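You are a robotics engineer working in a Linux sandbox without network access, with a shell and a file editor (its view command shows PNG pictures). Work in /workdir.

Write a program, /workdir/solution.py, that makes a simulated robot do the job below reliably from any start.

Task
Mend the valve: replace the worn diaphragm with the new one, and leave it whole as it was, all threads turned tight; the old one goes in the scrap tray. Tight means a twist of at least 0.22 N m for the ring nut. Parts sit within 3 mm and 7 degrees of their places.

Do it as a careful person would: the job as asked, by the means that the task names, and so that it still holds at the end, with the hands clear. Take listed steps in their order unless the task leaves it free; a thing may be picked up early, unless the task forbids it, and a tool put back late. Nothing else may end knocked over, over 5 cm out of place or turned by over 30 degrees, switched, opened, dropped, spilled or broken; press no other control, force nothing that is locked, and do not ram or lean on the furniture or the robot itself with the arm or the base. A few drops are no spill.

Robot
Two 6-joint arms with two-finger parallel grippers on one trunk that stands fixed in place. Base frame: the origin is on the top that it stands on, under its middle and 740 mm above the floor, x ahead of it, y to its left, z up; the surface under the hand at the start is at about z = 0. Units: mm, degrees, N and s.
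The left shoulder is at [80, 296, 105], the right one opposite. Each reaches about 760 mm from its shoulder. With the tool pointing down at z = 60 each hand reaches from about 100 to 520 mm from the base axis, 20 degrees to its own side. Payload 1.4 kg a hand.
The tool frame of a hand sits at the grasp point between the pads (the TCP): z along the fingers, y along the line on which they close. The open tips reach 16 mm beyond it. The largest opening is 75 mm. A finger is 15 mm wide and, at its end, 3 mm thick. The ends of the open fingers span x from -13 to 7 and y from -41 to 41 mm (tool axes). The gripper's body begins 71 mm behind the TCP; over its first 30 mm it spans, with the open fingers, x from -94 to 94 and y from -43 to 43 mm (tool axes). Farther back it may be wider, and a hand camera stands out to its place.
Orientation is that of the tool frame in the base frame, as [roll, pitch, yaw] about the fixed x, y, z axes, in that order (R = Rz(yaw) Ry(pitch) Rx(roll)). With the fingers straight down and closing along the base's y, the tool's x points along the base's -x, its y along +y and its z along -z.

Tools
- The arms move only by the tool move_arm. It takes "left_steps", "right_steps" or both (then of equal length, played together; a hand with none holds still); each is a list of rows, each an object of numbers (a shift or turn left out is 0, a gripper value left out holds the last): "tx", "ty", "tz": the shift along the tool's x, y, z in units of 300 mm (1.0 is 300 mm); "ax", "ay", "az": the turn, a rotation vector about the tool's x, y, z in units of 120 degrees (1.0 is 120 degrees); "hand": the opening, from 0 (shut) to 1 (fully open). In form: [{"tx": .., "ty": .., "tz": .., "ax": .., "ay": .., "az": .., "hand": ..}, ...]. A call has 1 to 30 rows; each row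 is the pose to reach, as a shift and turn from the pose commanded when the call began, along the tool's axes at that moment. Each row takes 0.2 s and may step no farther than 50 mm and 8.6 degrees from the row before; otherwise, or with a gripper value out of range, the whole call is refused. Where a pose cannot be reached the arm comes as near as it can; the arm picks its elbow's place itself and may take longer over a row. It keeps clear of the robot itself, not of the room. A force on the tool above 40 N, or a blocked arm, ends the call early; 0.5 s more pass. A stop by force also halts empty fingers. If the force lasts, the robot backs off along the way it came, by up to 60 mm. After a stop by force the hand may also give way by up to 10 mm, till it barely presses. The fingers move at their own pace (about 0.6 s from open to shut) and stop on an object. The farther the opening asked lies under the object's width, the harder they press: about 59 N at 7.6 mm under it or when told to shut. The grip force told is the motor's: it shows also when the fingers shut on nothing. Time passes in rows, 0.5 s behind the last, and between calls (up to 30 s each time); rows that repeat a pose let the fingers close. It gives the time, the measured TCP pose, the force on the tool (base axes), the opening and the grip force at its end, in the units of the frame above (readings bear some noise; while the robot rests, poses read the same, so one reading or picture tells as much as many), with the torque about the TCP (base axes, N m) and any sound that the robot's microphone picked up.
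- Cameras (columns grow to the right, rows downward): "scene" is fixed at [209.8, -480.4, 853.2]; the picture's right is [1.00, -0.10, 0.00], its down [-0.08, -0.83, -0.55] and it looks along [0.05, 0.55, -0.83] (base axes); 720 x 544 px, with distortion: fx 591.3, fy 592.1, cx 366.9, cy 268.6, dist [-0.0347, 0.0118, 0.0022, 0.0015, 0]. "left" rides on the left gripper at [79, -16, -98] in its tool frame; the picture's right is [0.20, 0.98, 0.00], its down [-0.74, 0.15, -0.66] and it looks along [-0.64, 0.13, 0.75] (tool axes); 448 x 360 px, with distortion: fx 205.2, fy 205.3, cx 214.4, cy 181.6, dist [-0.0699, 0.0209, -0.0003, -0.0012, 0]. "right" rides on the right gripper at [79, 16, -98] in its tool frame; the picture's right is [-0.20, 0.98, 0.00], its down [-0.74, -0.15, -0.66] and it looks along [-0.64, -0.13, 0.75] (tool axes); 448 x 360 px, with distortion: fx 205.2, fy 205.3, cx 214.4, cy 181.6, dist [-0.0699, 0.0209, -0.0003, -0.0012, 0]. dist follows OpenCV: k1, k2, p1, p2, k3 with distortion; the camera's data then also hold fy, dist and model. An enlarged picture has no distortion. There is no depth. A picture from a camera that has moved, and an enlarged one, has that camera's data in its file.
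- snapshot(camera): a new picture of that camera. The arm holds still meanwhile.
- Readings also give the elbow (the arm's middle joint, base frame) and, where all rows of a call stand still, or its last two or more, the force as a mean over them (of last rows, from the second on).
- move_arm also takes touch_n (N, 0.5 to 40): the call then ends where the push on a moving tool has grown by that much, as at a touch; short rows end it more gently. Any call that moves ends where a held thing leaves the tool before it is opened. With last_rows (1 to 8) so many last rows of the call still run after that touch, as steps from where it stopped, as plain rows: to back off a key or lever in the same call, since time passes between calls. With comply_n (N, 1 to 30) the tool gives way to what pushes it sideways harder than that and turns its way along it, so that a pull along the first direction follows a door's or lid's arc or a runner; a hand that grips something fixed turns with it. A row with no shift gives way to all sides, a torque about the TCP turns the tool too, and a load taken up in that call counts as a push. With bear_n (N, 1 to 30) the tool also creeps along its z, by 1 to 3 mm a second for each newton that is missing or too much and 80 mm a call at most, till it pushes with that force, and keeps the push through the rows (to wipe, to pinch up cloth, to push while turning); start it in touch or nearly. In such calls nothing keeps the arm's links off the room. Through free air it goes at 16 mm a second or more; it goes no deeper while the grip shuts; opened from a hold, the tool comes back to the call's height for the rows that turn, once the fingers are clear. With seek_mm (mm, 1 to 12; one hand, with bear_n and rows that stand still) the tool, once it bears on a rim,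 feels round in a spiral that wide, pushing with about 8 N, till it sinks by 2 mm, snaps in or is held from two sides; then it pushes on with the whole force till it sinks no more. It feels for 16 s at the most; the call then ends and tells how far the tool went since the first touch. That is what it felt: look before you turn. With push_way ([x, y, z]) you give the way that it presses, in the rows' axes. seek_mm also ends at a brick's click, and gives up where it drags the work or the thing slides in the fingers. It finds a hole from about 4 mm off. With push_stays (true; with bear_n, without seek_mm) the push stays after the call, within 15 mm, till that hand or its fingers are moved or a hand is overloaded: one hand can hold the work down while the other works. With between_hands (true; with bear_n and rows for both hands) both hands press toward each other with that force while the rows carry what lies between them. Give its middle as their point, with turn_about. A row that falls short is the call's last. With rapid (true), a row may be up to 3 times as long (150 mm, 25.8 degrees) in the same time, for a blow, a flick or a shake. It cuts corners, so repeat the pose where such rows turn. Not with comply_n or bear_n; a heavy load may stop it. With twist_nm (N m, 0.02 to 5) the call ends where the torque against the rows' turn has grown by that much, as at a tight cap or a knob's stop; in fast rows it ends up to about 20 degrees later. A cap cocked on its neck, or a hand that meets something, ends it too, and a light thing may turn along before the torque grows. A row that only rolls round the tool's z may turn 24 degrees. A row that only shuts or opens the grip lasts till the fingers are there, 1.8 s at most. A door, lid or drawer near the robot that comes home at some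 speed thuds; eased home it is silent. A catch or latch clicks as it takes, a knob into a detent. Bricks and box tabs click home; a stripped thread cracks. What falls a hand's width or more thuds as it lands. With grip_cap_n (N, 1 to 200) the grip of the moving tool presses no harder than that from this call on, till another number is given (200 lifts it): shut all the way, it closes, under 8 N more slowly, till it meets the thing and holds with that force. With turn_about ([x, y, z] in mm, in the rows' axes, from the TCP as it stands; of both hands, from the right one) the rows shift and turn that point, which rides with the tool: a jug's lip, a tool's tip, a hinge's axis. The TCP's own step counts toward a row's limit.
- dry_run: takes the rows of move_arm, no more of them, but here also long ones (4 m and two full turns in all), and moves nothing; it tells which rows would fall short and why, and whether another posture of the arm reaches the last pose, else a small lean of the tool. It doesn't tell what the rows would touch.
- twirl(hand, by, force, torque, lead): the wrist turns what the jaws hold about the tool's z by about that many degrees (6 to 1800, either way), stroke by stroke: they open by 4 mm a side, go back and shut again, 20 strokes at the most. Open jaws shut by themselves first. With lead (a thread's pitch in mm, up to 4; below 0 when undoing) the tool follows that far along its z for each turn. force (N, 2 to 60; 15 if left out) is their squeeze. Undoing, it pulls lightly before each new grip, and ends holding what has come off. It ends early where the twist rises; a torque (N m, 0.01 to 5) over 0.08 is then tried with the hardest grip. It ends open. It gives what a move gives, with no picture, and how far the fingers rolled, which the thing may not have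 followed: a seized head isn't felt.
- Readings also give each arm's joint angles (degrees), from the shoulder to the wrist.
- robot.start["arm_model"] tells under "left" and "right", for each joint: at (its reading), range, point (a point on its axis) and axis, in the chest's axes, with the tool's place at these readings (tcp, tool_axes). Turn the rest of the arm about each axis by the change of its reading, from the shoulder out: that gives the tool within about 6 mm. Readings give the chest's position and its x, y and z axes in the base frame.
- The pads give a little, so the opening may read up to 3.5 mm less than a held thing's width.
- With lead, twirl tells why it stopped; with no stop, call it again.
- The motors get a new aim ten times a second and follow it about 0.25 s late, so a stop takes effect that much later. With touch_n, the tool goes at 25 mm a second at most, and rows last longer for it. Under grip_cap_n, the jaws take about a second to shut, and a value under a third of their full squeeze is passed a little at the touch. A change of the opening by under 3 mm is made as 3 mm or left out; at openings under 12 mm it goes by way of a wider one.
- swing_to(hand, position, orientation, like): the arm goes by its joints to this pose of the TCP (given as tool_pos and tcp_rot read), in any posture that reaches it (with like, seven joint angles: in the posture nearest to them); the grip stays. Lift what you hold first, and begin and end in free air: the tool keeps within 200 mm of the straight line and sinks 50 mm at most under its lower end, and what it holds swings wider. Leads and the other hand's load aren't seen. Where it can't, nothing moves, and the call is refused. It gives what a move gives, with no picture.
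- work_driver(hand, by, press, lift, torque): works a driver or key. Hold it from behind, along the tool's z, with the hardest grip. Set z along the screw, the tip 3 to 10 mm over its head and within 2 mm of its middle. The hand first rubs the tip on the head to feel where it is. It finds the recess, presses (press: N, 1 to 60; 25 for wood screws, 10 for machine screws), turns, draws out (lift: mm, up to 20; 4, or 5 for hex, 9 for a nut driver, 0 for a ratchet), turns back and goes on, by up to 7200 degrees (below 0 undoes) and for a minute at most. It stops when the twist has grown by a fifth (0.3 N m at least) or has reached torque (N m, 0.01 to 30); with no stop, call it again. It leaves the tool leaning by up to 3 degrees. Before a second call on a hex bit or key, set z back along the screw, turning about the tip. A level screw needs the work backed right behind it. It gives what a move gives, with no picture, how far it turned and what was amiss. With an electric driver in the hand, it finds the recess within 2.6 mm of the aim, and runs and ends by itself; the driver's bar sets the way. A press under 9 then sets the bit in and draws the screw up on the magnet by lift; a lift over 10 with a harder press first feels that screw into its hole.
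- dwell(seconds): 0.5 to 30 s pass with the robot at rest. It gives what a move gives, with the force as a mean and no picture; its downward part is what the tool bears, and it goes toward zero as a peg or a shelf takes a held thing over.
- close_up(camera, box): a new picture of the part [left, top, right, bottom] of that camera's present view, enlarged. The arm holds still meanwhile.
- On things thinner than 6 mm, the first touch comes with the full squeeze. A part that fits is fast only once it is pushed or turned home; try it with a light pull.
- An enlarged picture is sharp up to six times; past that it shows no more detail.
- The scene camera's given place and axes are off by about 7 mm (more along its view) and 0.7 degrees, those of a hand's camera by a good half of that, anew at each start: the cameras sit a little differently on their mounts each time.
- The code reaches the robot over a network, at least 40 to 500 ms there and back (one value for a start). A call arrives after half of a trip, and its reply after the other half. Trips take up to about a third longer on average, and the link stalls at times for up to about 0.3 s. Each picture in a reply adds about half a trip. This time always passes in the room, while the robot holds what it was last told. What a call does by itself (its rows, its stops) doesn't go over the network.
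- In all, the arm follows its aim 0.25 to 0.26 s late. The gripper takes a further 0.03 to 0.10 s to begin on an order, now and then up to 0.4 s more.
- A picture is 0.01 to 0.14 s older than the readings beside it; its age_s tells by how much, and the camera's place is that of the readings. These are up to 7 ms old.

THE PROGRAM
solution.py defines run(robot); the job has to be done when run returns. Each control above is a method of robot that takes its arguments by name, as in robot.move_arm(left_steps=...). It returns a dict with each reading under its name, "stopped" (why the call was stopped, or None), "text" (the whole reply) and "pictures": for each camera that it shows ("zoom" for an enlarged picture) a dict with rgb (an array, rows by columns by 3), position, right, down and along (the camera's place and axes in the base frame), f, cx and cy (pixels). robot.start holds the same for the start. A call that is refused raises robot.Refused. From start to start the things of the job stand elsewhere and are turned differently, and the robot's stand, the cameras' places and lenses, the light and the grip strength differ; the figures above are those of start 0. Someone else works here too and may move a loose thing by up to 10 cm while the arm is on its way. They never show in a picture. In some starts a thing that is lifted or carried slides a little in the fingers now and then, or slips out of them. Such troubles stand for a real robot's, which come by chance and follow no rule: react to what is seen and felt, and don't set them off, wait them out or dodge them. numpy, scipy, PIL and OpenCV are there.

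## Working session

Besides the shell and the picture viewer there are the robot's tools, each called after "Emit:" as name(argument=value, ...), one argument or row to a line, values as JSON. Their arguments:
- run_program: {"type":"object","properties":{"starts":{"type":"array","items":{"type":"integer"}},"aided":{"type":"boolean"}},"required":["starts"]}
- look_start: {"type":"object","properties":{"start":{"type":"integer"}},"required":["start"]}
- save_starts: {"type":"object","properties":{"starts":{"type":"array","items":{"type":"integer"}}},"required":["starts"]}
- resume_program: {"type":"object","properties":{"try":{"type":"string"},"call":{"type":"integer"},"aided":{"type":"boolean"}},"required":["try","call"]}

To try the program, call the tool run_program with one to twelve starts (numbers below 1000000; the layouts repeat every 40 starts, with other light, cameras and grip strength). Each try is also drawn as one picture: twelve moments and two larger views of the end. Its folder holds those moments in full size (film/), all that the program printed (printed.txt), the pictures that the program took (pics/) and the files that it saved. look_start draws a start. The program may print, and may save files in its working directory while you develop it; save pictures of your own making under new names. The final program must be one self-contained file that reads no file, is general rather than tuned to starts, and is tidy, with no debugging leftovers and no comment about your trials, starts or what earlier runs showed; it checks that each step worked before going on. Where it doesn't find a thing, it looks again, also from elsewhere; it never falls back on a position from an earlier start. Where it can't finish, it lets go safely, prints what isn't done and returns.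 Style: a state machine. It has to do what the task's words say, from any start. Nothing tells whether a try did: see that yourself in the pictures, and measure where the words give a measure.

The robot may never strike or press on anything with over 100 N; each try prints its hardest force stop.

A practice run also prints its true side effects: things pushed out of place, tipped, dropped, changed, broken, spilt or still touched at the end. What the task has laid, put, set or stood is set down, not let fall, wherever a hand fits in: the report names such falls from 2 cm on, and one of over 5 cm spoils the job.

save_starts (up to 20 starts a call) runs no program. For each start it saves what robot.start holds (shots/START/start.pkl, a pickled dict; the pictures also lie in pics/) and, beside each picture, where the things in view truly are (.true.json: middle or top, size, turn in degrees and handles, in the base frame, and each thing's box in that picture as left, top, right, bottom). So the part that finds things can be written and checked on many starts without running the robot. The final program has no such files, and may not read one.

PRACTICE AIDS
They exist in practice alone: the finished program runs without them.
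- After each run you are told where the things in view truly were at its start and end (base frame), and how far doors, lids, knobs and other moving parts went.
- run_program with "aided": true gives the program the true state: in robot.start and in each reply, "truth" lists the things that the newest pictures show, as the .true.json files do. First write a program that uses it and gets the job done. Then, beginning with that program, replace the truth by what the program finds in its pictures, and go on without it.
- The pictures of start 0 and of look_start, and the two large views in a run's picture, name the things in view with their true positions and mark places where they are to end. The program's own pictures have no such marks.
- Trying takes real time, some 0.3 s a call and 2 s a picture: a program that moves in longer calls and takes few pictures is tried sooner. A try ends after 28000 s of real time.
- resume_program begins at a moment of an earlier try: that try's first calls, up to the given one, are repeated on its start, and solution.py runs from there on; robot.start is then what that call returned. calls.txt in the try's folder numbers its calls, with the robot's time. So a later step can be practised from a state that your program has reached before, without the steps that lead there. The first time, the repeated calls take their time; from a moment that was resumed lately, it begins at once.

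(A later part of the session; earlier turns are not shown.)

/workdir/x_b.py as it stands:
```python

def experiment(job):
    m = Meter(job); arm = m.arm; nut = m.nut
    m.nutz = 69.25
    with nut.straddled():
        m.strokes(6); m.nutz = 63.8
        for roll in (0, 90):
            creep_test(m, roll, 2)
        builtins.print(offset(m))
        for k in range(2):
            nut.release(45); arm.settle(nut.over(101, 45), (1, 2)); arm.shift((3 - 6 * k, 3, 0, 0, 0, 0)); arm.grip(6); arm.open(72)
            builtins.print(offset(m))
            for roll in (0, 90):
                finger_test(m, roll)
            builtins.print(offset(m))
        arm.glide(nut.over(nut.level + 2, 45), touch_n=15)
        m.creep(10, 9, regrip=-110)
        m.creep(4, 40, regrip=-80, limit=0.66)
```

```bash
cd /workdir && cp final_v1.py solution.py && wc -l solution.py src/*.py x_lib.py x_b.py && cat src/e_job.py
```

```text
  1499 solution.py
   186 src/a_geometry.py
   282 src/b_vision.py
   227 src/c_arm.py
   313 src/d_bench.py
   510 src/e_job.py
   124 src/z_dev.py
   202 x_lib.py
    18 x_b.py
  3361 total


# ------------------------------------------------------------------------ handling the parts

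class Handling(Bench):
    """Taking parts up and putting them down."""

    def review(self, arm, thing, span):
        """Look again at a thing near the hand. Returns whether it is where it was; if not, it is sought."""
        if thing.seated:
            self.sight(arm, span / 4)
            return True
        spread = (span, span, min(span / 2, 6), 1.5, 1.5, thing.twirl)
        found = self.measure(arm.camera, thing.shape, thing.frame, spread, self.around(thing), span)
        if found is not None:
            thing.frame = found
        elif not self.spot(arm.camera, thing):
            self.search(thing)
        return found is not None

    def feel(self, part):
        if not part.fills(part.holder):
            raise Trouble(f"the {part.name} has left the fingers")

    def check_hold(self, part):
        """Make sure that the part is in the fingers, and see how it sits there; it may have slid or swung."""
        arm = part.holder
        self.feel(part)
        shape, others, held = part.hanging or part.shape, self.around(part), arm.tool @ part.hold
        picture = arm.camera.close_up(apply(held, corners_of(shape)), 16)
        best, score = held, agreement(picture, placed(shape, held), others)
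        slides = [(slide, (1, 0.5, 6, 1, 6, 0.01), 5) for slide in (2, 11, 20, 29)]
        for slide, spread, span in [(0, (1, 0.5, 1, 1, 2, 0.01), 0), *slides, (0, (7, 0.5, 7, 2, 12, 0.01), 12)]:
            frame, _ = locate(picture, shape, raised(held, -slide), spread, others, span)
            rival = agreement(picture, placed(shape, frame), others)
            # Depth shows poorly, so a fit far from the known hold has to be clearly better.
            if rival > score + (0.12 if span else 0):
                best, score = frame, rival
            if score > 0.72:
                break
        dev_note("hold", np.array([score]), gap(np.eye(4), inverse(held) @ best), slide, span)  #DEV
        if score < FOUND:
            raise Trouble(f"the {part.name} is not seen in the fingers")
        part.hold = inverse(arm.tool) @ best

    def grasps(self, part):
        """Each arm, hold and frame in which the part can be taken; the handiest first."""
        for arm, lean in product(self.arms, (LEAN, 3, 27, -12, -25)):
            hold = part.planned_hold(lean)
            frame = self.fitting(arm, part, hold) if part.seated else self.stance(arm, part, hold, part.frame[:3, 3])
            if frame is not None:
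                yield arm, hold, frame

    def pick(self, part, arm, hold, frame):
        """Take the part up. If it is not where it was thought, only find it anew; if it slides, put it back."""
        def stand():
            """The part's frame, stood upright about the place where the pads will lie."""
            pads = np.array([0, 0, part.grip - 10])
            return pose(apply(part.frame, pads) - pads, (0, 0, bearing(frame[:3, 0])))

        self.travel(arm, raised(stand(), part.hover) @ inverse(hold), part.opening)
        if not (self.review(arm, part, span=16) and (part.seated or self.has_room(arm, part, hold, stand()))):
            return
        arm.go(raised(stand(), 12) @ inverse(hold), pace=5, touch_n=15)
        if not self.review(arm, part, span=4):
            return
        arm.check(arm.shift(gap(arm.tool @ hold, stand()) * (1, 1, 1, 0, 0, 0), pace=5, touch_n=15))
        arm.settle(stand(), (1.3, 2.6), hold, tries=2)
        arm.grip(25)
        seated, part.seated = part.seated, False
        part.holder, part.hold = arm, inverse(arm.tool) @ stand()
        part.hold[1, 3] = 0
        self.feel(part)
        if seated:
            self.draw_out(part)
            return
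        arm.check(arm.shift((0, 0, 32, 0, 0, 0), pace=8))
        self.check_hold(part)
        if part.slid:
            self.set_down(part, stand())

    def draw_out(self, part):
        """Lift the gripped part out of the valve. If it is held back or slides, it is left on its seat."""
        arm = part.holder
        held_back = arm.glide(self.in_valve(part.entry + 12), part.hold, touch_n=20) and part.fills(arm)
        if not held_back:
            self.check_hold(part)
        if held_back or part.slid:
            arm.glide(self.in_valve(part.seat), part.hold, touch_n=12)
            arm.bear(3)
            self.let_go(part)
            self.seat(part)
        if held_back:
            raise Stuck(f"the {part.name} is held back")

    def fetch(self, part, target):
        """Get the part into a hand for which target(arm, hold) gives a frame, and return that frame.

        Where one grasp does not serve at both ends, the part is set down on the way.
        """
        for _ in range(8):
            if part.holder:
                frame = target(part.holder, part.hold)
                if frame is not None:
                    return frame
                self.park(part, [arm for arm in self.arms if target(arm, part.planned_hold(LEAN)) is not None][:1])
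                continue
            grasps = list(self.grasps(part))
            if not grasps:
                raise Trouble(f"the {part.name} cannot be reached")
            self.pick(part, *next((grasp for grasp in grasps if target(*grasp[:2]) is not None), grasps[0]))
        raise Trouble(f"the {part.name} could not be fetched")

    def let_go(self, part):
        arm = part.holder
        part.frame, part.holder = arm.tool @ part.hold, None
        arm.open(part.width + part.slack)
        arm.check(arm.shift((0, 0, part.hover + 8, 0, 0, 0), pace=8))

    def set_down(self, part, frame):
        """Lower the part from just above the frame until it is felt to stand, and let go."""
        arm = part.holder
        self.check_hold(part)
        arm.go(raised(frame, 10) @ inverse(part.hold), pace=10)
        arm.bear(3)
        self.feel(part)
        dev_note("stands", gap(frame, arm.tool @ part.hold))  #DEV
        if gap(frame, arm.tool @ part.hold)[2] > 10:
            raise Trouble(f"the {part.name} does not come to stand")
        self.let_go(part)

    def park(self, part, takers):
        arm, frame = part.holder, self.free_spot(part, takers)
        self.travel(arm, raised(frame, 30) @ inverse(part.hold))
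        self.set_down(part, frame)
        self.review(arm, part, span=8)

    def take_out(self, part):
        """Stand a part of the valve on the mat."""
        self.fetch(part, lambda arm, hold: hold)
        self.park(part, [self.fitter])

    def scrap(self, part):
        """Stand the part in the tray."""
        tray = self.tray

        def floor():
            return tray.frame[:3, 3] + (0, 0, TRAY_FLOOR)

        for _ in range(6):
            if not part.holder and (abs(apply(inverse(tray.frame), part.frame[:3, 3])) < (50, 40, 25)).all():
                return
            frame = self.fetch(part, lambda arm, hold: self.stance(arm, part, hold, floor(), tray))
            arm = part.holder
            self.travel(arm, raised(frame, tray.top + 18) @ inverse(part.hold))
            if self.review(arm, tray, span=20):
                frame[:3, 3] = floor()
                arm.go(raised(frame, tray.top + 10) @ inverse(part.hold), pace=10)
                self.set_down(part, frame)
                if not self.review(arm, tray, span=12):
                    self.search(part)
        raise Trouble(f"the {part.name} does not get into the tray")

    def line_up(self, part, entry):
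        """Bring the held part to this frame over the valve, by looks at both."""
        arm = part.holder
        for _ in range(5):
            self.sight(arm)
            self.check_hold(part)
            miss = gap(arm.tool @ part.hold, entry)
            if length(miss[:2]) < 1 and abs(miss[2]) < 3.5 and length(miss[3:5]) < 2.5:
                return
            arm.settle(entry, (0.8, 3), part.hold, tries=6, detour=(0, 7, 7))

    def fit(self, part):
        """Put the part on its seat in the valve.

        If it catches on the rim, draw it back and aim anew; if that does not help, set it down for a new grasp.
        """
        seat = self.fetch(part, lambda arm, hold: self.fitting(arm, part, hold))
        arm, entry = self.fitter, self.in_valve(part.entry + 5)
        self.travel(arm, raised(entry, 7) @ inverse(part.hold))
        allowance = np.eye(4)
        for _ in range(3):
            self.line_up(part, allowance @ entry)
            if not arm.glide(allowance @ seat, part.hold, touch_n=12):
                arm.bear(4)
            self.sight(arm)
            self.feel(part)
            miss = gap(arm.tool @ part.hold, seat)
            dev_note("seated miss", miss)  #DEV
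            if abs(miss[2]) < 2.5 and length(miss[:2]) < 5:
                break
            allowance = pose((*np.clip(0.7 * miss[:2], -1.5, 1.5), 0))
            arm.glide(raised(entry, 7), part.hold)
        else:
            self.park(part, [arm])
            raise Trouble(f"the {part.name} does not go home")
        self.let_go(part)
        self.seat(part)
        self.sight(arm)
        found = self.measure(arm.camera, part.shape, part.frame, (2, 2, 3, 3, 3, 0.01), self.around(part), 4)
        dev_note("released", None if found is None else gap(part.frame, found))  #DEV
        if found is not None and (found[2, 3] > part.seat + 4 or tilt(found) > 7):
            part.frame = found
            raise Trouble(f"the {part.name} sits askew")

    def check_spring(self):
        arm = self.fitter
        self.travel(arm, self.in_valve(165) @ tool_pose((0, 0, 0), 0, LEAN))
        self.sight(arm, 2)
        coils = apply(self.piston.frame, list(product(range(-6, 7, 2), range(-6, 7, 2), range(38, 49))))
        picture = arm.camera.close_up(coils, 15)
        dev_note("spring", picture.shows_mat(coils).mean())  #DEV
        if picture.shows_mat(coils).mean() > 0.85:
            raise Trouble("the spring is not on the piston")

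    # ---- after trouble

    def free_hand(self, arm):
        """Open and raise the hand, unless it has a sound hold of a part. What it held counts as lost."""
        part = self.load(arm)
        if part:
            with suppress(Trouble):
                self.check_hold(part)
                return
            if arm.pinching:
                arm.glide(upright(arm.tool @ part.hold), part.hold, touch_n=12)
            part.frame, part.holder = None, None
        arm.open(arm.opening + 14)
        arm.shift((0, 0, max(170 - arm.tool[2, 3], 0), 0, 0, 0), pace=12)
        if part and length(gap(arm.tool, self.body.frame)[:2]) < 30:
            self.look_in_valve(part)

    def look_in_valve(self, part):
        """Seek the part on its seat and on the rim above it. Returns whether it is there."""
        arm = self.fitter
        self.travel(arm, arm.lookout(arm.heading(self.body.frame[:3, 3])))
        self.sight(arm, 3)
        for height in np.linspace(part.seat, part.entry, 3):
            found = self.measure(arm.camera, part.shape, self.in_valve(height), (4, 4, 6, 10, 10, 0.01),
                                 self.around(part), span=12)
            if found is not None and length(gap(found, self.body.frame)[:2]) < 15:
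                part.frame, part.seated = found, True
                dev_note("in valve", part.name, gap(self.in_valve(part.seat), found))  #DEV
                return True
        return False

    def take_stock(self):
        """Seek each part that is lost, or in whose place the scene camera shows nothing but mat."""
        picture = self.scene.snapshot()
        around = np.array([(x, y, 10) for x, y in product(range(-30, 31, 4), repeat=2)])
        for part in self.parts:
            if part.holder or part.seated:
                continue
            if part.frame is None or picture.shows_mat(part.frame[:3, 3] + around).mean() > 0.96:
                part.frame = None
                if not (self.seek(part, doubt=2) or self.look_in_valve(part)):
                    raise Trouble(f"the {part.name} is not found")

    def empty_hands(self):
        """Set down what is held: on a free spot, or else right where it is."""
        for part in self.parts:
            with suppress(Trouble):
                if part.holder:
                    self.park(part, [])
            with suppress(Trouble):
                if part.holder:
                    part.holder.glide(upright(part.holder.tool @ part.hold), part.hold, touch_n=12)
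                    self.let_go(part)


# ---------------------------------------------------------------------------------- the nut

class Nut:
    """Turning the ring nut, with the fingers reaching down on both sides of the cylinder."""

    STROKE = 110  # The wrist rolls this far to each side.
    PITCH = 1.5
    OPENING = 72

    def __init__(self, bench):
        self.bench, self.arm = bench, bench.fitter
        self.level = NUT_TIGHT + 24.5  # Of the TCP: the tips reach the nut, and the jaws' slides clear the cylinder.

    def over(self, height, roll=0, lean=0):
        return self.bench.in_valve(height) @ tool_pose((0, 0, 0), -roll, lean)

    @contextmanager
    def straddled(self):
        bench, arm = self.bench, self.arm
        above = self.over(bench.cylinder.seat + bench.cylinder.top + 40, lean=LEAN)
        bench.travel(arm, above, FULL_OPENING)
        bench.sight(arm, 3)
        try:
            arm.go(self.over(115), pace=5, touch_n=15)
            bench.sight(arm)
            arm.settle(self.over(115), (1.5, 4), tries=2)
            arm.check(arm.glide(self.over(self.level + 2), touch_n=15))
            bench.sight(arm)
            yield
        finally:
            self.release(arm.wrist)
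            arm.go(self.over(115, arm.wrist), pace=8)
            self.release(0)
            arm.go(above, pace=12)

    def release(self, roll):
        """Let go of the nut and roll the wrist to this angle."""
        arm = self.arm
        if arm.opening < self.OPENING - 5:
            arm.open(self.OPENING)
        if abs(roll - arm.wrist) > 3:
            if arm.tool[2, 3] < self.level - 2:
                arm.shift((0, 0, self.level - arm.tool[2, 3], 0, 0, 0))
            arm.roll(roll - arm.wrist)

    def grip(self, roll, force):
        """Take a new grip with the wrist rolled so far: higher if the jaws are blocked, lower if they pass over."""
        arm = self.arm
        for _ in range(3):
            self.release(roll)
            arm.settle(self.over(self.level, roll), (1.3, 2.2))
            arm.grip(force)
            if 50 < arm.opening < 57:
                return
            self.level += 3 if arm.opening > 50 else -3
            dev_note("level", self.level)  #DEV
        raise Trouble("the fingers missed the nut")

    def where(self):
        """The nut's pose, seen with the fingers open beside it."""
        bench = self.bench
        self.release(0)
        bench.sight(self.arm)
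        others = bench.around(bench.cylinder) + placed(CYLINDER, bench.cylinder.frame)
        guess = bench.in_valve((NUT_TIGHT + NUT_FREE) / 2)
        found = bench.measure(self.arm.camera, NUT, guess, (1, 1, 4, 2, 2, 0.01), others, span=6)
        if found is None:
            raise Trouble("the nut is not seen")
        dev_note("nut", found[:3, 3], tilt(found))  #DEV
        return found

    def is_free(self, height):
        """Whether the gripped nut, thought to be at this height, is near the thread's end and follows a light pull."""
        if height < NUT_FREE - 0.8:
            return False
        arm, before = self.arm, self.arm.tool[2, 3]
        arm.shift((0, 0, 14, 0, 0, 0), pace=5)
        free = arm.tool[2, 3] - before > 3.5
        dev_note("rise", arm.tool[2, 3] - before)  #DEV
        if free:
            arm.shift((0, 0, 8, 0, 0, 0), pace=5)
        arm.shift((0, 0, -22 if free else -14, 0, 0, 0), pace=5)
        return free

    def undo(self):
        arm, rise = self.arm, self.PITCH * self.STROKE / 360
        with self.straddled():
            height = self.where()[2, 3]
            self.grip(self.STROKE, 40)
            for _ in range(24):
                if self.is_free(height):
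                    return
                if arm.wrist < -self.STROKE / 2:
                    self.grip(self.STROKE, 25)
                arm.check(arm.roll(-self.STROKE))
                arm.shift((0, 0, rise, 0, 0, 0))
                height += rise
        raise Trouble("the nut does not come off")

    def run_down(self):
        """Screw the nut on until it resists. Returns the twist that reads while it runs freely."""
        arm, running = self.arm, [0.1]
        for stroke in range(12):
            self.grip(-self.STROKE, 25)
            if stroke == 0:
                arm.shift((0, 0, -4, 0, 0, 0))
            if arm.roll(2 * self.STROKE, pace=12, twist_nm=0.2):
                return np.median(running)
            running.append(arm.twist)
        raise Trouble("the nut does not take the thread")

    def pull_up(self, twist):
        """Creep on until the twist reads so much. Returns whether it came to that."""
        self.grip(-20, 32)
        for _ in range(14):
            self.arm.roll(2)
            if self.arm.twist > twist:
                return True
        return False

    def tighten(self):
        """Returns whether the nut is tight and right down; if it is not, it has jammed."""
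        with self.straddled():
            for _ in range(4):
                running = self.run_down()
                if self.pull_up(running + TWIST_MARGIN + TIGHT_TWIST):
                    found = self.where()
                    return found[2, 3] < NUT_TIGHT + 2 and tilt(found) < 4
        raise Trouble("the nut does not get tight")


# ---------------------------------------------------------------------------------- the job

class State(Enum):
    """The steps of the job in their order, each named by what it leaves done."""
    SURVEY = "things found"
    UNDO_NUT = "ring nut undone"
    LIFT_CYLINDER = "air cylinder taken off"
    LIFT_PISTON = "piston and spring taken out"
    SCRAP_DIAPHRAGM = "worn diaphragm in the scrap tray"
    FIT_DIAPHRAGM = "new diaphragm fitted"
    FIT_PISTON = "piston fitted"
    CHECK_SPRING = "spring in place"
    FIT_CYLINDER = "air cylinder fitted"
    TIGHTEN_NUT = "ring nut tight"
    WITHDRAW = "hands clear"
    DONE = None

    def onward(self):
        """This state and those that follow it."""
        states = list(State)
        return states[states.index(self):]


class Job:
    """The state machine. A step that meets trouble is tried again from what is then seen."""

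    TRIES = 5

    def __init__(self, robot):
        self.bench, self.troubles = Handling(robot), (Trouble, robot.Refused)
        self.state, self.failures = State.SURVEY, Counter()

    def run(self):
        while self.state is not State.DONE:
            dev_state(self)  #DEV
            try:
                self.step()
                print("Done:", self.state.value)
                self.state = self.state.onward()[1]
            except self.troubles as trouble:
                print("Trouble:", trouble)
                dev_trouble(self)  #DEV
                self.state = self.recover(trouble)

    def step(self):
        bench = self.bench
        if self.state not in (State.SURVEY, State.WITHDRAW):
            bench.take_stock()
        {
            State.SURVEY: self.survey,
            State.UNDO_NUT: lambda: Nut(bench).undo(),
            State.LIFT_CYLINDER: lambda: bench.take_out(bench.cylinder),
            State.LIFT_PISTON: lambda: bench.take_out(bench.piston),
            State.SCRAP_DIAPHRAGM: lambda: bench.scrap(bench.worn),
            State.FIT_DIAPHRAGM: lambda: bench.fit(bench.new),
            State.FIT_PISTON: lambda: bench.fit(bench.piston),
            State.CHECK_SPRING: bench.check_spring,
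            State.FIT_CYLINDER: lambda: bench.fit(bench.cylinder),
            State.TIGHTEN_NUT: self.tighten,
            State.WITHDRAW: lambda: bench.go_home(*bench.arms),
        }[self.state]()

    def survey(self):
        bench = self.bench
        bench.go_home(*bench.arms)
        for arm in bench.arms:
            if not arm.calibrate():
                bench.travel(arm, arm.lookout(0))
                if not arm.calibrate():
                    raise Trouble(f"the {arm.side} camera does not show its fingers")
        bench.find_valve()
        bench.survey()

    def tighten(self):
        nut = Nut(self.bench)
        if not nut.tighten():
            nut.undo()
            raise Jammed("the nut jammed before it was down")

    def recover(self, trouble):
        """Free the hands, and return the state to go on with."""
        self.failures[self.state] += 1
        self.free_hands()
        if self.failures[self.state] >= self.TRIES:
            self.give_up()
            return State.DONE
        if isinstance(trouble, Stuck) and self.state is State.LIFT_CYLINDER:
            return State.UNDO_NUT
        return State.FIT_CYLINDER if isinstance(trouble, Jammed) else self.state

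    def free_hands(self):
        for arm in self.bench.arms:
            with suppress(*self.troubles):
                self.bench.free_hand(arm)

    def give_up(self):
        bench = self.bench
        for action in (bench.empty_hands, self.free_hands, lambda: bench.go_home(*bench.arms)):
            with suppress(*self.troubles):
                action()
        print("Not done:", "; ".join(state.value for state in self.state.onward()[:-1]))


def run(robot):
    robot = DevRobot(robot)  #DEV
    if DEV.get("resume"): return dev_resume(robot).run()  #DEV
    Job(robot).run()
```

```bash
cd /workdir && cat x_lib.py x_b.py
```

```text
class Meter:
    def __init__(self, job):
        self.bench = job.bench; self.nut = Nut(job.bench); self.arm = self.nut.arm
        self.total, self.yaw, self.out = 0, None, []
    def tick(self, show=True):
        c, t, y = DEV["truth"]["ring nut"]
        if self.yaw is not None: self.total += (self.yaw - y + self.wrap) % 360 - self.wrap
        self.yaw = y
        z = "" if getattr(self, "z", None) == c[2] else "[z%d]" % c[2]
        self.z = c[2]
        if show: self.out.append("%s%d:%.2f" % (z, self.total, self.arm.twist))
    wrap = 60
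    def flush(self, tag):
        T = DEV["truth"]
        builtins.print(tag, " ".join(self.out), "| yaw", self.yaw, "cyl", T.get("air cylinder")); self.out = []
    def strokes(self, n, push=True):
        for k in range(n):
            self.nut.grip(-110, 25); self.tick(False)
            if k == 0 and push: self.arm.shift((0, 0, -4, 0, 0, 0))
            self.arm.roll(220, pace=12, twist_nm=0.2); self.tick()
        self.flush("strokes")
    def creep(self, step, n, limit=0.62, regrip=None, force=32):
        if regrip is not None: self.nut.grip(regrip, force)
        for k in range(n):
            self.arm.roll(step); self.tick()
            if abs(self.arm.twist) > limit and self.arm.twist * step > 0: break
        self.flush("creep %d" % step)

def run(robot):
    robot = DevRobot(robot)
    experiment(dev_resume(robot))

def finish(m, hard=False):
    m.strokes(6)
    m.creep(10, 9, regrip=-110)
    m.creep(4, 40, regrip=-80, limit=0.66)
    if hard: m.creep(2, 16, regrip=-20, limit=1.05, force=59)

def curve(job, hard=False):
    m = Meter(job)
    with m.nut.straddled():
        finish(m, hard)

CYL = {}
_old = DevRobot.__getattr__
def _ga(self, name):
    f = _old(self, name)
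    def call(**kw):
        r = f(**kw)
        for t in r.get("truth") or []:
            if "centre" in t: CYL[t["name"]] = t
        return r
    return call
DevRobot.__getattr__ = _ga

def try_cylinder(m, step=-3, n=10):
    arm, nut = m.arm, m.nut
    nut.release(0)
    arm.settle(nut.over(112), (1.3, 2.2))
    arm.grip(32)
    out = []
    for k in range(n):
        arm.roll(step)
        out.append("%d/%d:%.2f" % (CYL["air cylinder"]["yaw"], CYL["ring nut"]["yaw"], arm.twist))
        if abs(arm.twist) > 0.7: break
    builtins.print("cyl w %.1f" % arm.opening, " ".join(out))
    arm.open(72)
    arm.glide(nut.over(nut.level + 2), touch_n=15)

def quick(m, tag):
    """Run down and classify."""
    m.wrap = 60; m.total = 0; m.out = []
    arm, nut = m.arm, m.nut
    for k in range(6):
        nut.grip(-110, 25); m.tick(False)
        if k == 0: arm.shift((0, 0, -4, 0, 0, 0)); y0 = m.yaw
        arm.roll(220, pace=22); m.tick(False)
    nut.grip(-110, 32)
    arm.roll(1404 - m.total, pace=12); m.tick(False)
    m.out = []
    for k in range(20):
        arm.roll(7); m.tick()
        if arm.twist > 0.55: break
    c = CYL["air cylinder"]
    builtins.print(tag, "y0", y0, "cyl", c["centre"], c["yaw"], " ".join(o.replace("0.", ".") for o in m.out), "| yaw", m.yaw); m.out = []

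def unscrew(m):
    arm, nut = m.arm, m.nut
    m.wrap = 300
    goal = m.total
    while m.total > -30:
        nut.grip(110, 36 if m.total == goal else 25)
        arm.roll(-min(220, m.total + 45)); m.tick(False)
    nut.grip(0, 25)

def lift(m, *steps):
    for dz in steps:
        m.arm.shift((0, 0, dz, 0, 0, 0), pace=5)
    z = DEV["truth"]["ring nut"][0][2]
    m.arm.open(72)
    return "lift%s z%d" % (steps, z)

def offset(m, rolls=(-45, 45)):
    """Cylinder minus nut, base axes, from the sideways parts of two views."""
    b, arm, nut = m.bench, m.arm, m.nut
    rows, vals = [], []
    for roll in rolls:
        nut.release(roll); b.sight(arm)
        fingers = [s for a in b.arms for s in a.fingers()]
        gn = b.in_valve(63.25); gc = b.in_valve(70)
        pic = arm.camera.close_up(np.vstack([apply(gn, corners_of(NUT)), apply(gc, [(0, 0, 30)])]), 6)
        fn, sn = locate(pic, NUT, gn, (1, 1, 1, .01, .01, .01), fingers + placed(CYLINDER, gc), 3)
        gc = raised(fn, 6.75)
        barrel = [lathe([(18.4, 9), (18.4, 40)], "blue"), lathe([(18.39, 39), (18.39, 60)], "blue", traced=False)]
        fc, sc = locate(pic, CYLINDER, gc, (1, 1, .01, .01, .01, .01), fingers + placed(NUT, fn), 2)
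        look = (fn[:3, 3] - pic.place[:3, 3])[:2]; look /= length(look)
        side = np.array([-look[1], look[0]])
        rows.append(side); vals.append((fc[:2, 3] - fn[:2, 3]) @ side)
    return np.linalg.lstsq(np.array(rows), np.array(vals), rcond=None)[0]

def wiggle(m):
    m.nut.grip(m.arm.wrist, 32); out = []
    for a in (-5, -3, 6, 2):
        m.arm.roll(a); out.append("%d:%.2f" % (CYL["ring nut"]["yaw"], m.arm.twist))
    return " ".join(out)

def aside(m):
    """Cylinder minus nut along the tool's y, from the present view."""
    b, arm = m.bench, m.arm
    fingers = [s for a in b.arms for s in a.fingers()]
    yaw = bearing(arm.tool[:3, 1]) - 90
    gn = pose((*b.body.frame[:2, 3], m.nutz), (0, 0, yaw))
    pic = arm.camera.close_up(np.vstack([apply(gn, corners_of(NUT)), apply(gn, [(0, 0, 40)])]), 6)
    fn, sn = locate(pic, NUT, gn, (2, 2, 1, .01, .01, .01), fingers + placed(CYLINDER, raised(gn, 70 - m.nutz)), 4)
    gc = raised(fn, 70 - fn[2, 3])
    fc, sc = locate(pic, CYLINDER, gc, (.01, 1, .01, .01, .01, .01), fingers + placed(NUT, fn), 2)
    fc2, sc2 = locate(pic, CYLINDER, gc, (.01, 1, .01, 1, .01, .01), fingers + placed(NUT, fn), 2)
    return (inverse(fn) @ fc)[1, 3], (inverse(fn) @ fc2)[1, 3], (inverse(arm.tool) @ fn)[1, 3], sn, sc

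def centre_test(m, roll, n=5):
    b, arm, nut = m.bench, m.arm, m.nut
    nut.release(roll)
    goal = nut.over(m.nutz + 37, roll)
    arm.settle(goal, (1, 2)); b.sight(arm)
    e, e2, h, sn, sc = aside(m)
    out = ["roll %d: e %.2f/%.2f h %.2f s %.2f %.2f" % (roll, e, e2, h, sn, sc)]
    step = h
    for k in range(n):
        y = arm.tool[:3, 1]; before = arm.read()[:3, 3]
        aim = nudge(arm.aim, np.r_[y * step, 0, 0, 0])
        side = pose(y * 7) @ aim
        arm.steer([side, side, aim], pace=10)
        moved = (arm.read()[:3, 3] - before) @ y
        arm.grip(6); arm.open(60)
        e, e2, h, sn, sc = aside(m)
        out.append("| ask %.2f moved %.2f h %.2f e %.2f/%.2f" % (step, moved, h, e, e2))
        step = -e
    builtins.print(" ".join(out))

def creep_test(m, roll, n=2):
    b, arm, nut = m.bench, m.arm, m.nut
    nut.release(roll)
    goal = nut.over(m.nutz + 37, roll)
    arm.settle(goal, (1, 2)); b.sight(arm)
    out = ["roll %d: e %.2f" % (roll, aside(m)[0])]
    for k in range(n):
        arm.grip(6)
        e = aside(m)[0]
        y = arm.tool[:3, 1]; x = arm.tool[:3, 0]; before = arm.read()[:3, 3]
        trace = []
        for j in range(30):
            d = arm.read()[:3, 3] - before
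            left = -e - d @ y
            if abs(left) < 0.08: break
            arm.shift(np.r_[y * np.clip(left, -0.5, 0.5), 0, 0, 0])
            d = arm.read()[:3, 3] - before
            trace.append("%.1f" % (d @ y))
        e1 = aside(m)[0]
        arm.open(60)
        out.append("| held %.2f [%s] dx %.1f dz %.1f -> %.2f open %.2f" % (e, " ".join(trace), d @ x, d[2], e1, aside(m)[0]))
    builtins.print(" ".join(out))

def finger_test(m, roll, n=5):
    b, arm, nut = m.bench, m.arm, m.nut
    nut.release(roll)
    goal = nut.over(m.nutz + 37, roll)
    arm.settle(goal, (1, 2)); b.sight(arm)
    e, _, h, _, _ = aside(m)
    out = ["finger roll %d: e %.2f" % (roll, e)]
    side = np.sign(e)
    arm.shift(np.r_[arm.tool[:3, 1] * (h - 4 * side), 0, 0, 0])
    e, _, h, _, _ = aside(m)
    w = 2 * (18.4 + side * h) + 1.5
    for k in range(n):
        arm.open(w); got = arm.opening
        arm.open(60)
        e, _, h, _, _ = aside(m)
        out.append("| w %.1f got %.1f h %.2f e %.2f" % (w, got, h, e))
        if e * side < 0.08: break
        w -= 2 * abs(e)
    builtins.print(" ".join(out))

def experiment(job):
    m = Meter(job); arm = m.arm; nut = m.nut
    m.nutz = 69.25
    with nut.straddled():
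        m.strokes(6); m.nutz = 63.8
        for roll in (0, 90):
            creep_test(m, roll, 2)
        builtins.print(offset(m))
        for k in range(2):
            nut.release(45); arm.settle(nut.over(101, 45), (1, 2)); arm.shift((3 - 6 * k, 3, 0, 0, 0, 0)); arm.grip(6); arm.open(72)
            builtins.print(offset(m))
            for roll in (0, 90):
                finger_test(m, roll)
            builtins.print(offset(m))
        arm.glide(nut.over(nut.level + 2, 45), touch_n=15)
        m.creep(10, 9, regrip=-110)
        m.creep(4, 40, regrip=-80, limit=0.66)
```

```bash
cd /workdir && cat src/c_arm.py
```

```text
# ----------------------------------------------------------------------------------- arms

FULL_OPENING = 75
LEAN = 15  # Leaning outward by this much, the hand reaches higher and its camera sees more.


class Arm:
    """One arm with its camera. Poses given to it are true ones; error maps its readings to those."""

    def __init__(self, robot, side):
        self.robot, self.side, self.reading = robot, side, robot.start
        model = robot.start["arm_model"][side]
        chest = np.array(robot.start["chest position"])
        turning = [i for i, axis in enumerate(model["axis"]) if length(axis) > 0.5]
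        self.axes = np.array(model["axis"], float)[turning]
        self.axes /= np.linalg.norm(self.axes, axis=1, keepdims=True)
        self.pivots = np.array(model["point"])[turning] + chest
        self.limits = (np.array(model["range"]) - np.array(model["at"])[:, None])[turning]
        self.rest = pose(np.array(model["tcp"]) + chest,
                         Rotation.from_matrix(np.array(model["tool_axes"]).T).as_rotvec(degrees=True))
        self.base = self.pivots[0, :2]
        self.foot = lathe([(72, 0), (72, 165)], "dark", self.base, 16)
        self.outward = np.sign(self.base[1])
        self.home = self.lookout(55 * self.outward)
        self.aim = self.read()
        self.error = np.zeros(6)
        self.gripped = None  # The opening at which the fingers took hold.
        self.eye = Camera(robot, side)
        self.mount = inverse(self.read()) @ self.eye.place

    # ---- what the readings tell

    def read(self):
        turn = Rotation.from_euler("xyz", self.reading[self.side + "_tcp_rot"], degrees=True)
        return pose(self.reading[self.side + "_tool_pos"], turn.as_rotvec(degrees=True))

    @property
    def opening(self):
        return self.reading[self.side + "_gripper_width"]

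    @property
    def pinching(self):
        """Whether the fingers press on something."""
        return self.reading[self.side + "_finger_force"] > 3 and self.opening > 6

    @property
    def holding(self):
        """Whether they still press on what they gripped."""
        return self.gripped is not None and self.pinching and abs(self.opening - self.gripped) < 2.5

    @property
    def twist(self):
        return self.reading[self.side + "_torque"][2]

    def heading(self, place):
        return bearing(np.asarray(place)[:2] - self.base)

    @property
    def wrist(self):
        """How far the hand is rolled out of the arm's plane, clockwise from above."""
        tool = self.tool
        return (self.heading(tool[:3, 3]) - bearing(tool[:3, 1]) + 270) % 360 - 180

    def lookout(self, heading):
        """A pose drawn back and high, from which the camera overlooks the mat."""
        return pose((*self.base, 0), (0, 0, heading)) @ tool_pose((190, 0, 190), 0, LEAN)

    def plane(self, frame):
        """Turns a step from the axes of the arm's plane, in which the error is kept, to the base's."""
        return np.kron(np.eye(2), pose(turn=(0, 0, self.heading(frame[:3, 3])))[:3, :3])

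    @property
    def tool(self):
        read = self.read()
        return nudge(read, self.plane(read) @ self.error)

    @tool.setter
    def tool(self, true):
        read = self.read()
        self.error = self.plane(read).T @ gap(read, true)

    def as_read(self, frame):
        return nudge(frame, -self.plane(frame) @ self.error)

    @property
    def camera(self):
        self.eye.place = self.tool @ self.mount
        return self.eye

    def fingers(self):
        return placed(finger_shape(self.opening), self.tool)

    def calibrate(self):
        """Find how the camera truly sits, by the finger tips that it sees. Returns whether it saw them."""
        shape = finger_shape(self.opening)
        picture = self.camera.close_up(apply(self.tool, corners_of(shape)), 9)
        guesses = [pose(depth * picture.place[:3, 2]) @ self.tool for depth in (0, -6, 6, -12, 12)]
        frames = [locate(picture, shape, guess, (5, 5, 5, 0.3, 0.3, 0.3), span=8)[0] for guess in guesses]
        scores = [agreement(picture, placed(shape, frame), ()) for frame in frames]
        dev_note("calibrate", np.array(scores), gap(np.eye(4), inverse(self.tool) @ frames[np.argmax(scores)]))  #DEV
        if max(scores) > 0.8:
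            self.mount = inverse(frames[np.argmax(scores)]) @ self.tool @ self.mount
        return max(scores) > 0.8

    # ---- kinematics

    def room(self, frame):
        """Degrees left to the nearest joint limit at this pose; negative if it is out of reach."""
        goal, weights = self.as_read(frame), np.array([1, 1, 1, 3.5, 3.5, 3.5])
        angles = np.zeros(len(self.axes))
        angles[0] = (self.heading(goal[:3, 3]) - self.heading(self.rest[:3, 3])) * self.axes[0, 2]
        for _ in range(25):
            link, axes, pivots = np.eye(4), [], []
            for axis, pivot, angle in zip(self.axes, self.pivots, angles):
                axes.append(link[:3, :3] @ axis)
                pivots.append(apply(link, pivot))
                link = link @ nudge(np.eye(4), np.r_[0, 0, 0, axis * angle], pivot)
            tool = link @ self.rest
            miss = gap(tool, goal) * weights
            if length(miss) < 0.5:
                return float(np.minimum(angles - self.limits[:, 0], self.limits[:, 1] - angles).min())
            slopes = np.c_[np.radians(np.cross(axes, tool[:3, 3] - pivots)), axes].T * weights[:, None]
            change = np.linalg.solve(slopes.T @ slopes + 0.01 * np.eye(len(angles)), slopes.T @ miss)
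            angles += change * min(1, 30 / abs(change).max())
        return -90.0

    def can_go(self, *frames):
        """Whether the robot finds a way through these poses that keeps the arm clear of itself."""
        rows = [self.row(self.as_read(frame)) for frame in frames]
        return "fall short" not in self.robot.dry_run(**{self.side + "_steps": rows})["text"]

    # ---- motion

    def row(self, aim, opening=None):
        step = gap(np.eye(4), inverse(self.aim) @ aim) / (300, 300, 300, 120, 120, 120)
        row = dict(zip(("tx", "ty", "tz", "ax", "ay", "az"), map(float, step)))
        return row if opening is None else {**row, "hand": min(opening / FULL_OPENING, 1.0)}

    def send(self, rows, aim, **options):
        """Play rows that end at the aim. The arm may fall short, so the aim is kept near the reading."""
        self.reading = self.robot.move_arm(**{self.side + "_steps": rows}, **options)
        lag = gap(self.read(), aim)
        dev_move(self, rows, options, lag)  #DEV
        lag *= np.repeat([3 / max(3, length(lag[:3])), 1 / max(1, length(lag[3:]))], 3)
        self.aim = nudge(self.read(), lag)
        if self.gripped is not None and not self.holding:
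            self.gripped = None
            return "its hold is lost"
        return self.reading["stopped"]

    def steer(self, aims, pace=40, opening=None, **options):
        """Move through the aims at so many mm a row. Returns why the arm was stopped, if it was."""
        path, last = [], self.aim
        for aim in aims:
            step = gap(last, aim)
            count = max(1, int(np.ceil(max(length(step[:3]) / pace, length(step[3:]) / 7))))
            path += [nudge(last, step * (k + 1) / count) for k in range(count)]
            last = aim
        for first in range(0, len(path), 24):
            part = path[first:first + 24]
            stopped = self.send([self.row(aim, opening) for aim in part], part[-1], **options)
            if stopped or length(gap(self.read(), part[-1])[:3]) > 32:
                return stopped or "fell short"
        return None

    def go(self, *frames, **options):
        """Move through poses in free air."""
        self.check(self.steer([self.as_read(frame) for frame in frames], **options))

    def check(self, stopped):
        if stopped:
            raise Trouble(f"the {self.side} arm was stopped: {stopped}")

    def shift(self, step, **options):
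        """Move the aim by a step, so that the joints' lag stays as it is."""
        return self.steer([nudge(self.aim, np.asarray(step, float))], **options)

    def settle(self, goal, tolerances, point=np.eye(4), tries=3, detour=(0, 0, 0)):
        """Bring a frame that rides with the tool to the goal, within tolerances sideways and in height.

        The joints stick, but they lag alike when they come from the same side. So a fine
        correction comes in from a detour (outward, across, up), taken only along the axes that are off.
        """
        for attempt in range(tries):
            frame = self.tool @ point
            plane, miss = self.plane(frame), gap(frame, goal)
            outward, across, up = abs(plane.T @ miss)[:3] > np.repeat(tolerances, (2, 1))
            askew = length(miss[3:5]) > 2
            if not (outward or across or up or askew):
                return
            axes = np.array([outward or up or askew, across or askew, outward or up or askew])
            step = plane.T @ miss * np.r_[axes, askew, askew, 0] * (1 if attempt < 2 else 0.7)
            aim = nudge(self.aim, plane @ step, frame[:3, 3])
            aside = pose(plane[:3, :3] @ (axes * detour)) @ aim
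            self.check(self.steer([aside, aside, aim] if np.any(detour) else [aim], pace=10))

    def glide(self, goal, point=np.eye(4), **options):
        """Take a frame that rides with the tool straight up or down, making up for its drift on the way."""
        strides = int(abs(gap(self.tool @ point, goal)[2]) / 22) + 1
        for left in range(strides, 0, -1):
            step = gap(self.tool @ point, goal) * (0.7, 0.7, 1 / left, 0, 0, 0)
            height = self.aim[2, 3] + step[2]
            stopped = self.shift(step, pace=4, **options)
            if stopped or abs(self.read()[2, 3] - height) > 13:
                return stopped or "held back"
        return None

    def bear(self, force):
        """Creep down, for a few centimetres at most, until the tool presses with this force."""
        down = [-float(axis) for axis in self.tool[2, :3]]
        self.check(self.send([self.row(self.aim)] * 10, self.aim, bear_n=force, push_way=down))

    def roll(self, angle, pace=22, **options):
        """Turn about the tool's z, clockwise from above, at so many degrees a row."""
        count = int(abs(angle) / pace) + 1
        rows = [{"az": angle * (k + 1) / count / 120} for k in range(count)]
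        return self.send(rows, self.aim @ pose(turn=(0, 0, angle)), **options)

    def grip(self, force):
        self.send([self.row(self.aim, 0)], self.aim, grip_cap_n=force)
        self.gripped = self.opening

    def open(self, opening):
        self.gripped = None
        self.send([self.row(self.aim, opening)], self.aim)
```

```bash
cd /workdir && cat src/a_geometry.py
```

```text
"""Mend the dosing valve: swap its worn diaphragm for the new one.

From the body up the valve holds the diaphragm, the piston with its spring, the air cylinder
and the ring nut. The arm nearest to it undoes the nut, stands the parts on the mat, lays the
worn diaphragm in the scrap tray, builds the valve up on the new one and tightens the nut.
All places come from pictures. Lengths are in mm, angles in degrees, poses are 4 x 4 matrices.
"""
from collections import Counter, namedtuple
from contextlib import contextmanager, suppress
from dataclasses import dataclass
from enum import Enum
from itertools import chain, product

import cv2
import numpy as np
from scipy import ndimage
from scipy.spatial import ConvexHull
from scipy.spatial.transform import Rotation


class Trouble(Exception):
    """A step did not come out as it should."""


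class Stuck(Trouble):
    """A part does not follow a light pull."""


class Jammed(Trouble):
    """The nut got tight before it was down."""


# ---------------------------------------------------------------------------------- poses

def pose(place=(0, 0, 0), turn=(0, 0, 0)):
    """The pose with this position and rotation vector."""
    result = np.eye(4)
    result[:3, :3] = Rotation.from_rotvec(turn, degrees=True).as_matrix()
    result[:3, 3] = place
    return result


def inverse(frame):
    return np.linalg.inv(frame)


def apply(frame, points):
    return np.asarray(points) @ frame[:3, :3].T + frame[:3, 3]


def nudge(frame, step, about=None):
    """The frame shifted by step[:3] and turned by step[3:] about a point, by default its origin."""
    about = frame[:3, 3] if about is None else about
    return pose(about + step[:3], step[3:]) @ pose(-about) @ frame


def gap(start, end):
    """The step that nudges start onto end."""
    turn = Rotation.from_matrix(end[:3, :3] @ start[:3, :3].T).as_rotvec(degrees=True)
    return np.r_[end[:3, 3] - start[:3, 3], turn]


def raised(frame, height):
    return pose((0, 0, height)) @ frame


def length(vector):
    return float(np.linalg.norm(vector))


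def bearing(vector):
    return float(np.degrees(np.arctan2(vector[1], vector[0])))


def tilt(frame):
    """The angle between the frame's z and the vertical."""
    return float(np.degrees(np.arccos(np.clip(frame[2, 2], -1, 1))))


def upright(frame):
    """The frame stood upright on the mat."""
    return pose((*frame[:2, 3], 0), (0, 0, bearing(frame[:3, 0])))


def tool_pose(place, heading, lean=0):
    """The tool with its fingers down, leaning by so much toward the heading."""
    return pose(place, (0, 0, heading)) @ pose(turn=(0, 180 - lean, 0))


# --------------------------------------------------------------------------------- shapes

# A convex solid. One that is not traced only hides others: its own outline is not looked for.
Solid = namedtuple("Solid", "corners planes colour traced")


def solid(corners, colour, traced=True):
    corners = np.array(corners, float)
    planes = np.unique(ConvexHull(corners).equations.round(5), axis=0)
    return Solid(corners, planes, colour, traced)


def lathe(profile, colour, at=(0, 0), sides=40, traced=True):
    """A round solid from its profile of (radius, height)."""
    angles = np.arange(sides) * 2 * np.pi / sides
    corners = [(at[0] + r * np.cos(a), at[1] + r * np.sin(a), z) for r, z in profile for a in angles]
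    return solid(corners, colour, traced)


def block(half_x, half_y, bottom, top, colour, bevel=0.6, at=(0, 0), traced=True):
    corners = [(at[0] + i * (half_x - a), at[1] + j * (half_y - b), z + k * c)
               for i, j, (z, k) in product((-1, 1), (-1, 1), ((bottom, 1), (top, -1)))
               for a, b, c in bevel * (1 - np.eye(3))]
    return solid(corners, colour, traced)


def placed(shape, frame):
    """A shape, which is a list of solids, moved to a pose."""
    back = inverse(frame)
    return [s._replace(corners=apply(frame, s.corners), planes=s.planes @ back) for s in shape]


def corners_of(shape):
    return np.vstack([s.corners for s in shape if s.traced])


def finger_shape(opening):
    """The fingers and the gripper's body in the tool frame."""
    shape = [block(45, 52, -85, -66, "dark", at=(-30, 0), traced=False)]
    cuts = [(-3.65, 5.95, 0.2, 2.55, 16), (-5, 7, 0, 2.95, 15), (-15.1, 7, 0, 4.8, 3.9),
            (-30.4, 7.1, 1, 7.9, -13), (-65, 8, 2, 24, -50), (-70, 8, 2, 24, -66)]
    for side, (first, last, traced) in product((-1, 1), ((0, 3, True), (2, 4, True), (3, 6, False))):
        corners = [(x, side * (opening / 2 + y), z) for x0, x1, y0, y1, z in cuts[first:last]
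                   for x in (x0, x1) for y in (y0, y1)]
        shape.append(solid(corners, "dark", traced))
    return shape


def hand_points(opening):
    """Points that fill the fingers, the gripper's body and its camera, in the tool frame."""
    boxes = [((-94, 45), (-45, 45), (-101, -71)), ((-45, 45), (-45, 45), (-150, -120)),
             ((62, 96), (-33, 33), (-115, -81))]
    for side, (back, thickness, depths) in product((-1, 1), (
            (-13, 4, (3, 16)), (-30, 8, (-13, 0)), (-60, 20, (-45, -25)), (-94, 24, (-71, -58)))):
        boxes.append(((back, 7), (side * opening / 2, side * (opening / 2 + thickness)), depths))
    return np.array([point for box in boxes
                     for point in product(*(np.linspace(a, b, 2 + int(abs(b - a) / 18)) for a, b in box))])


def tube(profile, colour):
    """A hollow round shape from the (radius, height) corners of its wall."""
    return [solid([(r * np.cos(a), r * np.sin(a), z) for r, z in profile
                   for a in np.radians(start + np.linspace(0, 30, 4))], colour) for start in range(0, 360, 30)]


def tray_shape():
    """A floor and four walls, each of which reaches half way round its corners."""
    shape = [block(54, 44, 0, TRAY_FLOOR, "brass", traced=False)]
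    for side in range(4):
        angles = np.radians(45 + 90 * side + np.linspace(0, 90, 6))
        ways = np.c_[np.cos(angles), np.sin(angles)]
        shape.append(solid([(*corner, z) for radius, z in ((6.3, 0), (10, 3.7), (10, 32))
                            for corner in np.sign(ways) * (50, 40) + radius * ways], "brass"))
    return shape


def diaphragm_shape(colour):
    return [lathe([(16.8, 0.9), (16.8, 6)], colour), lathe([(7, 6), (7, 24.4), (5.4, 26)], colour)]


BODY = ([block(39.85, 59.95, -0.1, 7.9, "dark", 1.25), block(24.9, 24.9, 30, 52, "steel", 2.1),
         lathe([(20, 52), (20, 62)], "steel", sides=12, traced=False)]
        + tube([(18.3, 52), (22.1, 52), (22.1, 68), (21, 70), (18.3, 70)], "steel")
        + [block(7, 12, 33, 48, "brass", at=(0, y), traced=False) for y in (-37, 37)]
        + [block(17.5, 7.5, 8, 30, "dark", at=(0, y)) for y in (-22.5, 22.5)]
        + [lathe([(4.7, 8.8), (4.7, 9.6), (2.9, 10.5)], "steel", at, 16) for at in product((-28, 28), (-48, 48))])
PISTON = [lathe([(13.5, 0), (14, 0.5), (14, 20.2), (12.3, 22)], "brass"),
          lathe([(14.02, 14.2), (14.4, 14.9), (14.4, 16.5), (14.02, 17.2)], "black")]
SPRING = [lathe([(10.5, 0), (10.5, 28)], "steel", traced=False)]
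CYLINDER = [lathe([(18.4, 9), (18.4, 60), (15.6, 63.3)], "blue"),
            lathe([(5.9, 63.3), (5.9, 74)], "steel", traced=False)]
NUT = [lathe([(26.9, 0), (27.6, 1.3), (27.6, 16.2), (26.35, 18)], "red")]
TRUNK = lathe([(45, 0), (45, 100)], "dark", sides=16)
TRAY_FLOOR = 4
TRAY = tray_shape()
NUT_TIGHT, NUT_FREE = 63, 69  # Height of the nut's foot at the two ends of its thread.
TIGHT_TWIST, TWIST_MARGIN = 0.22, 0.16  # N m
```

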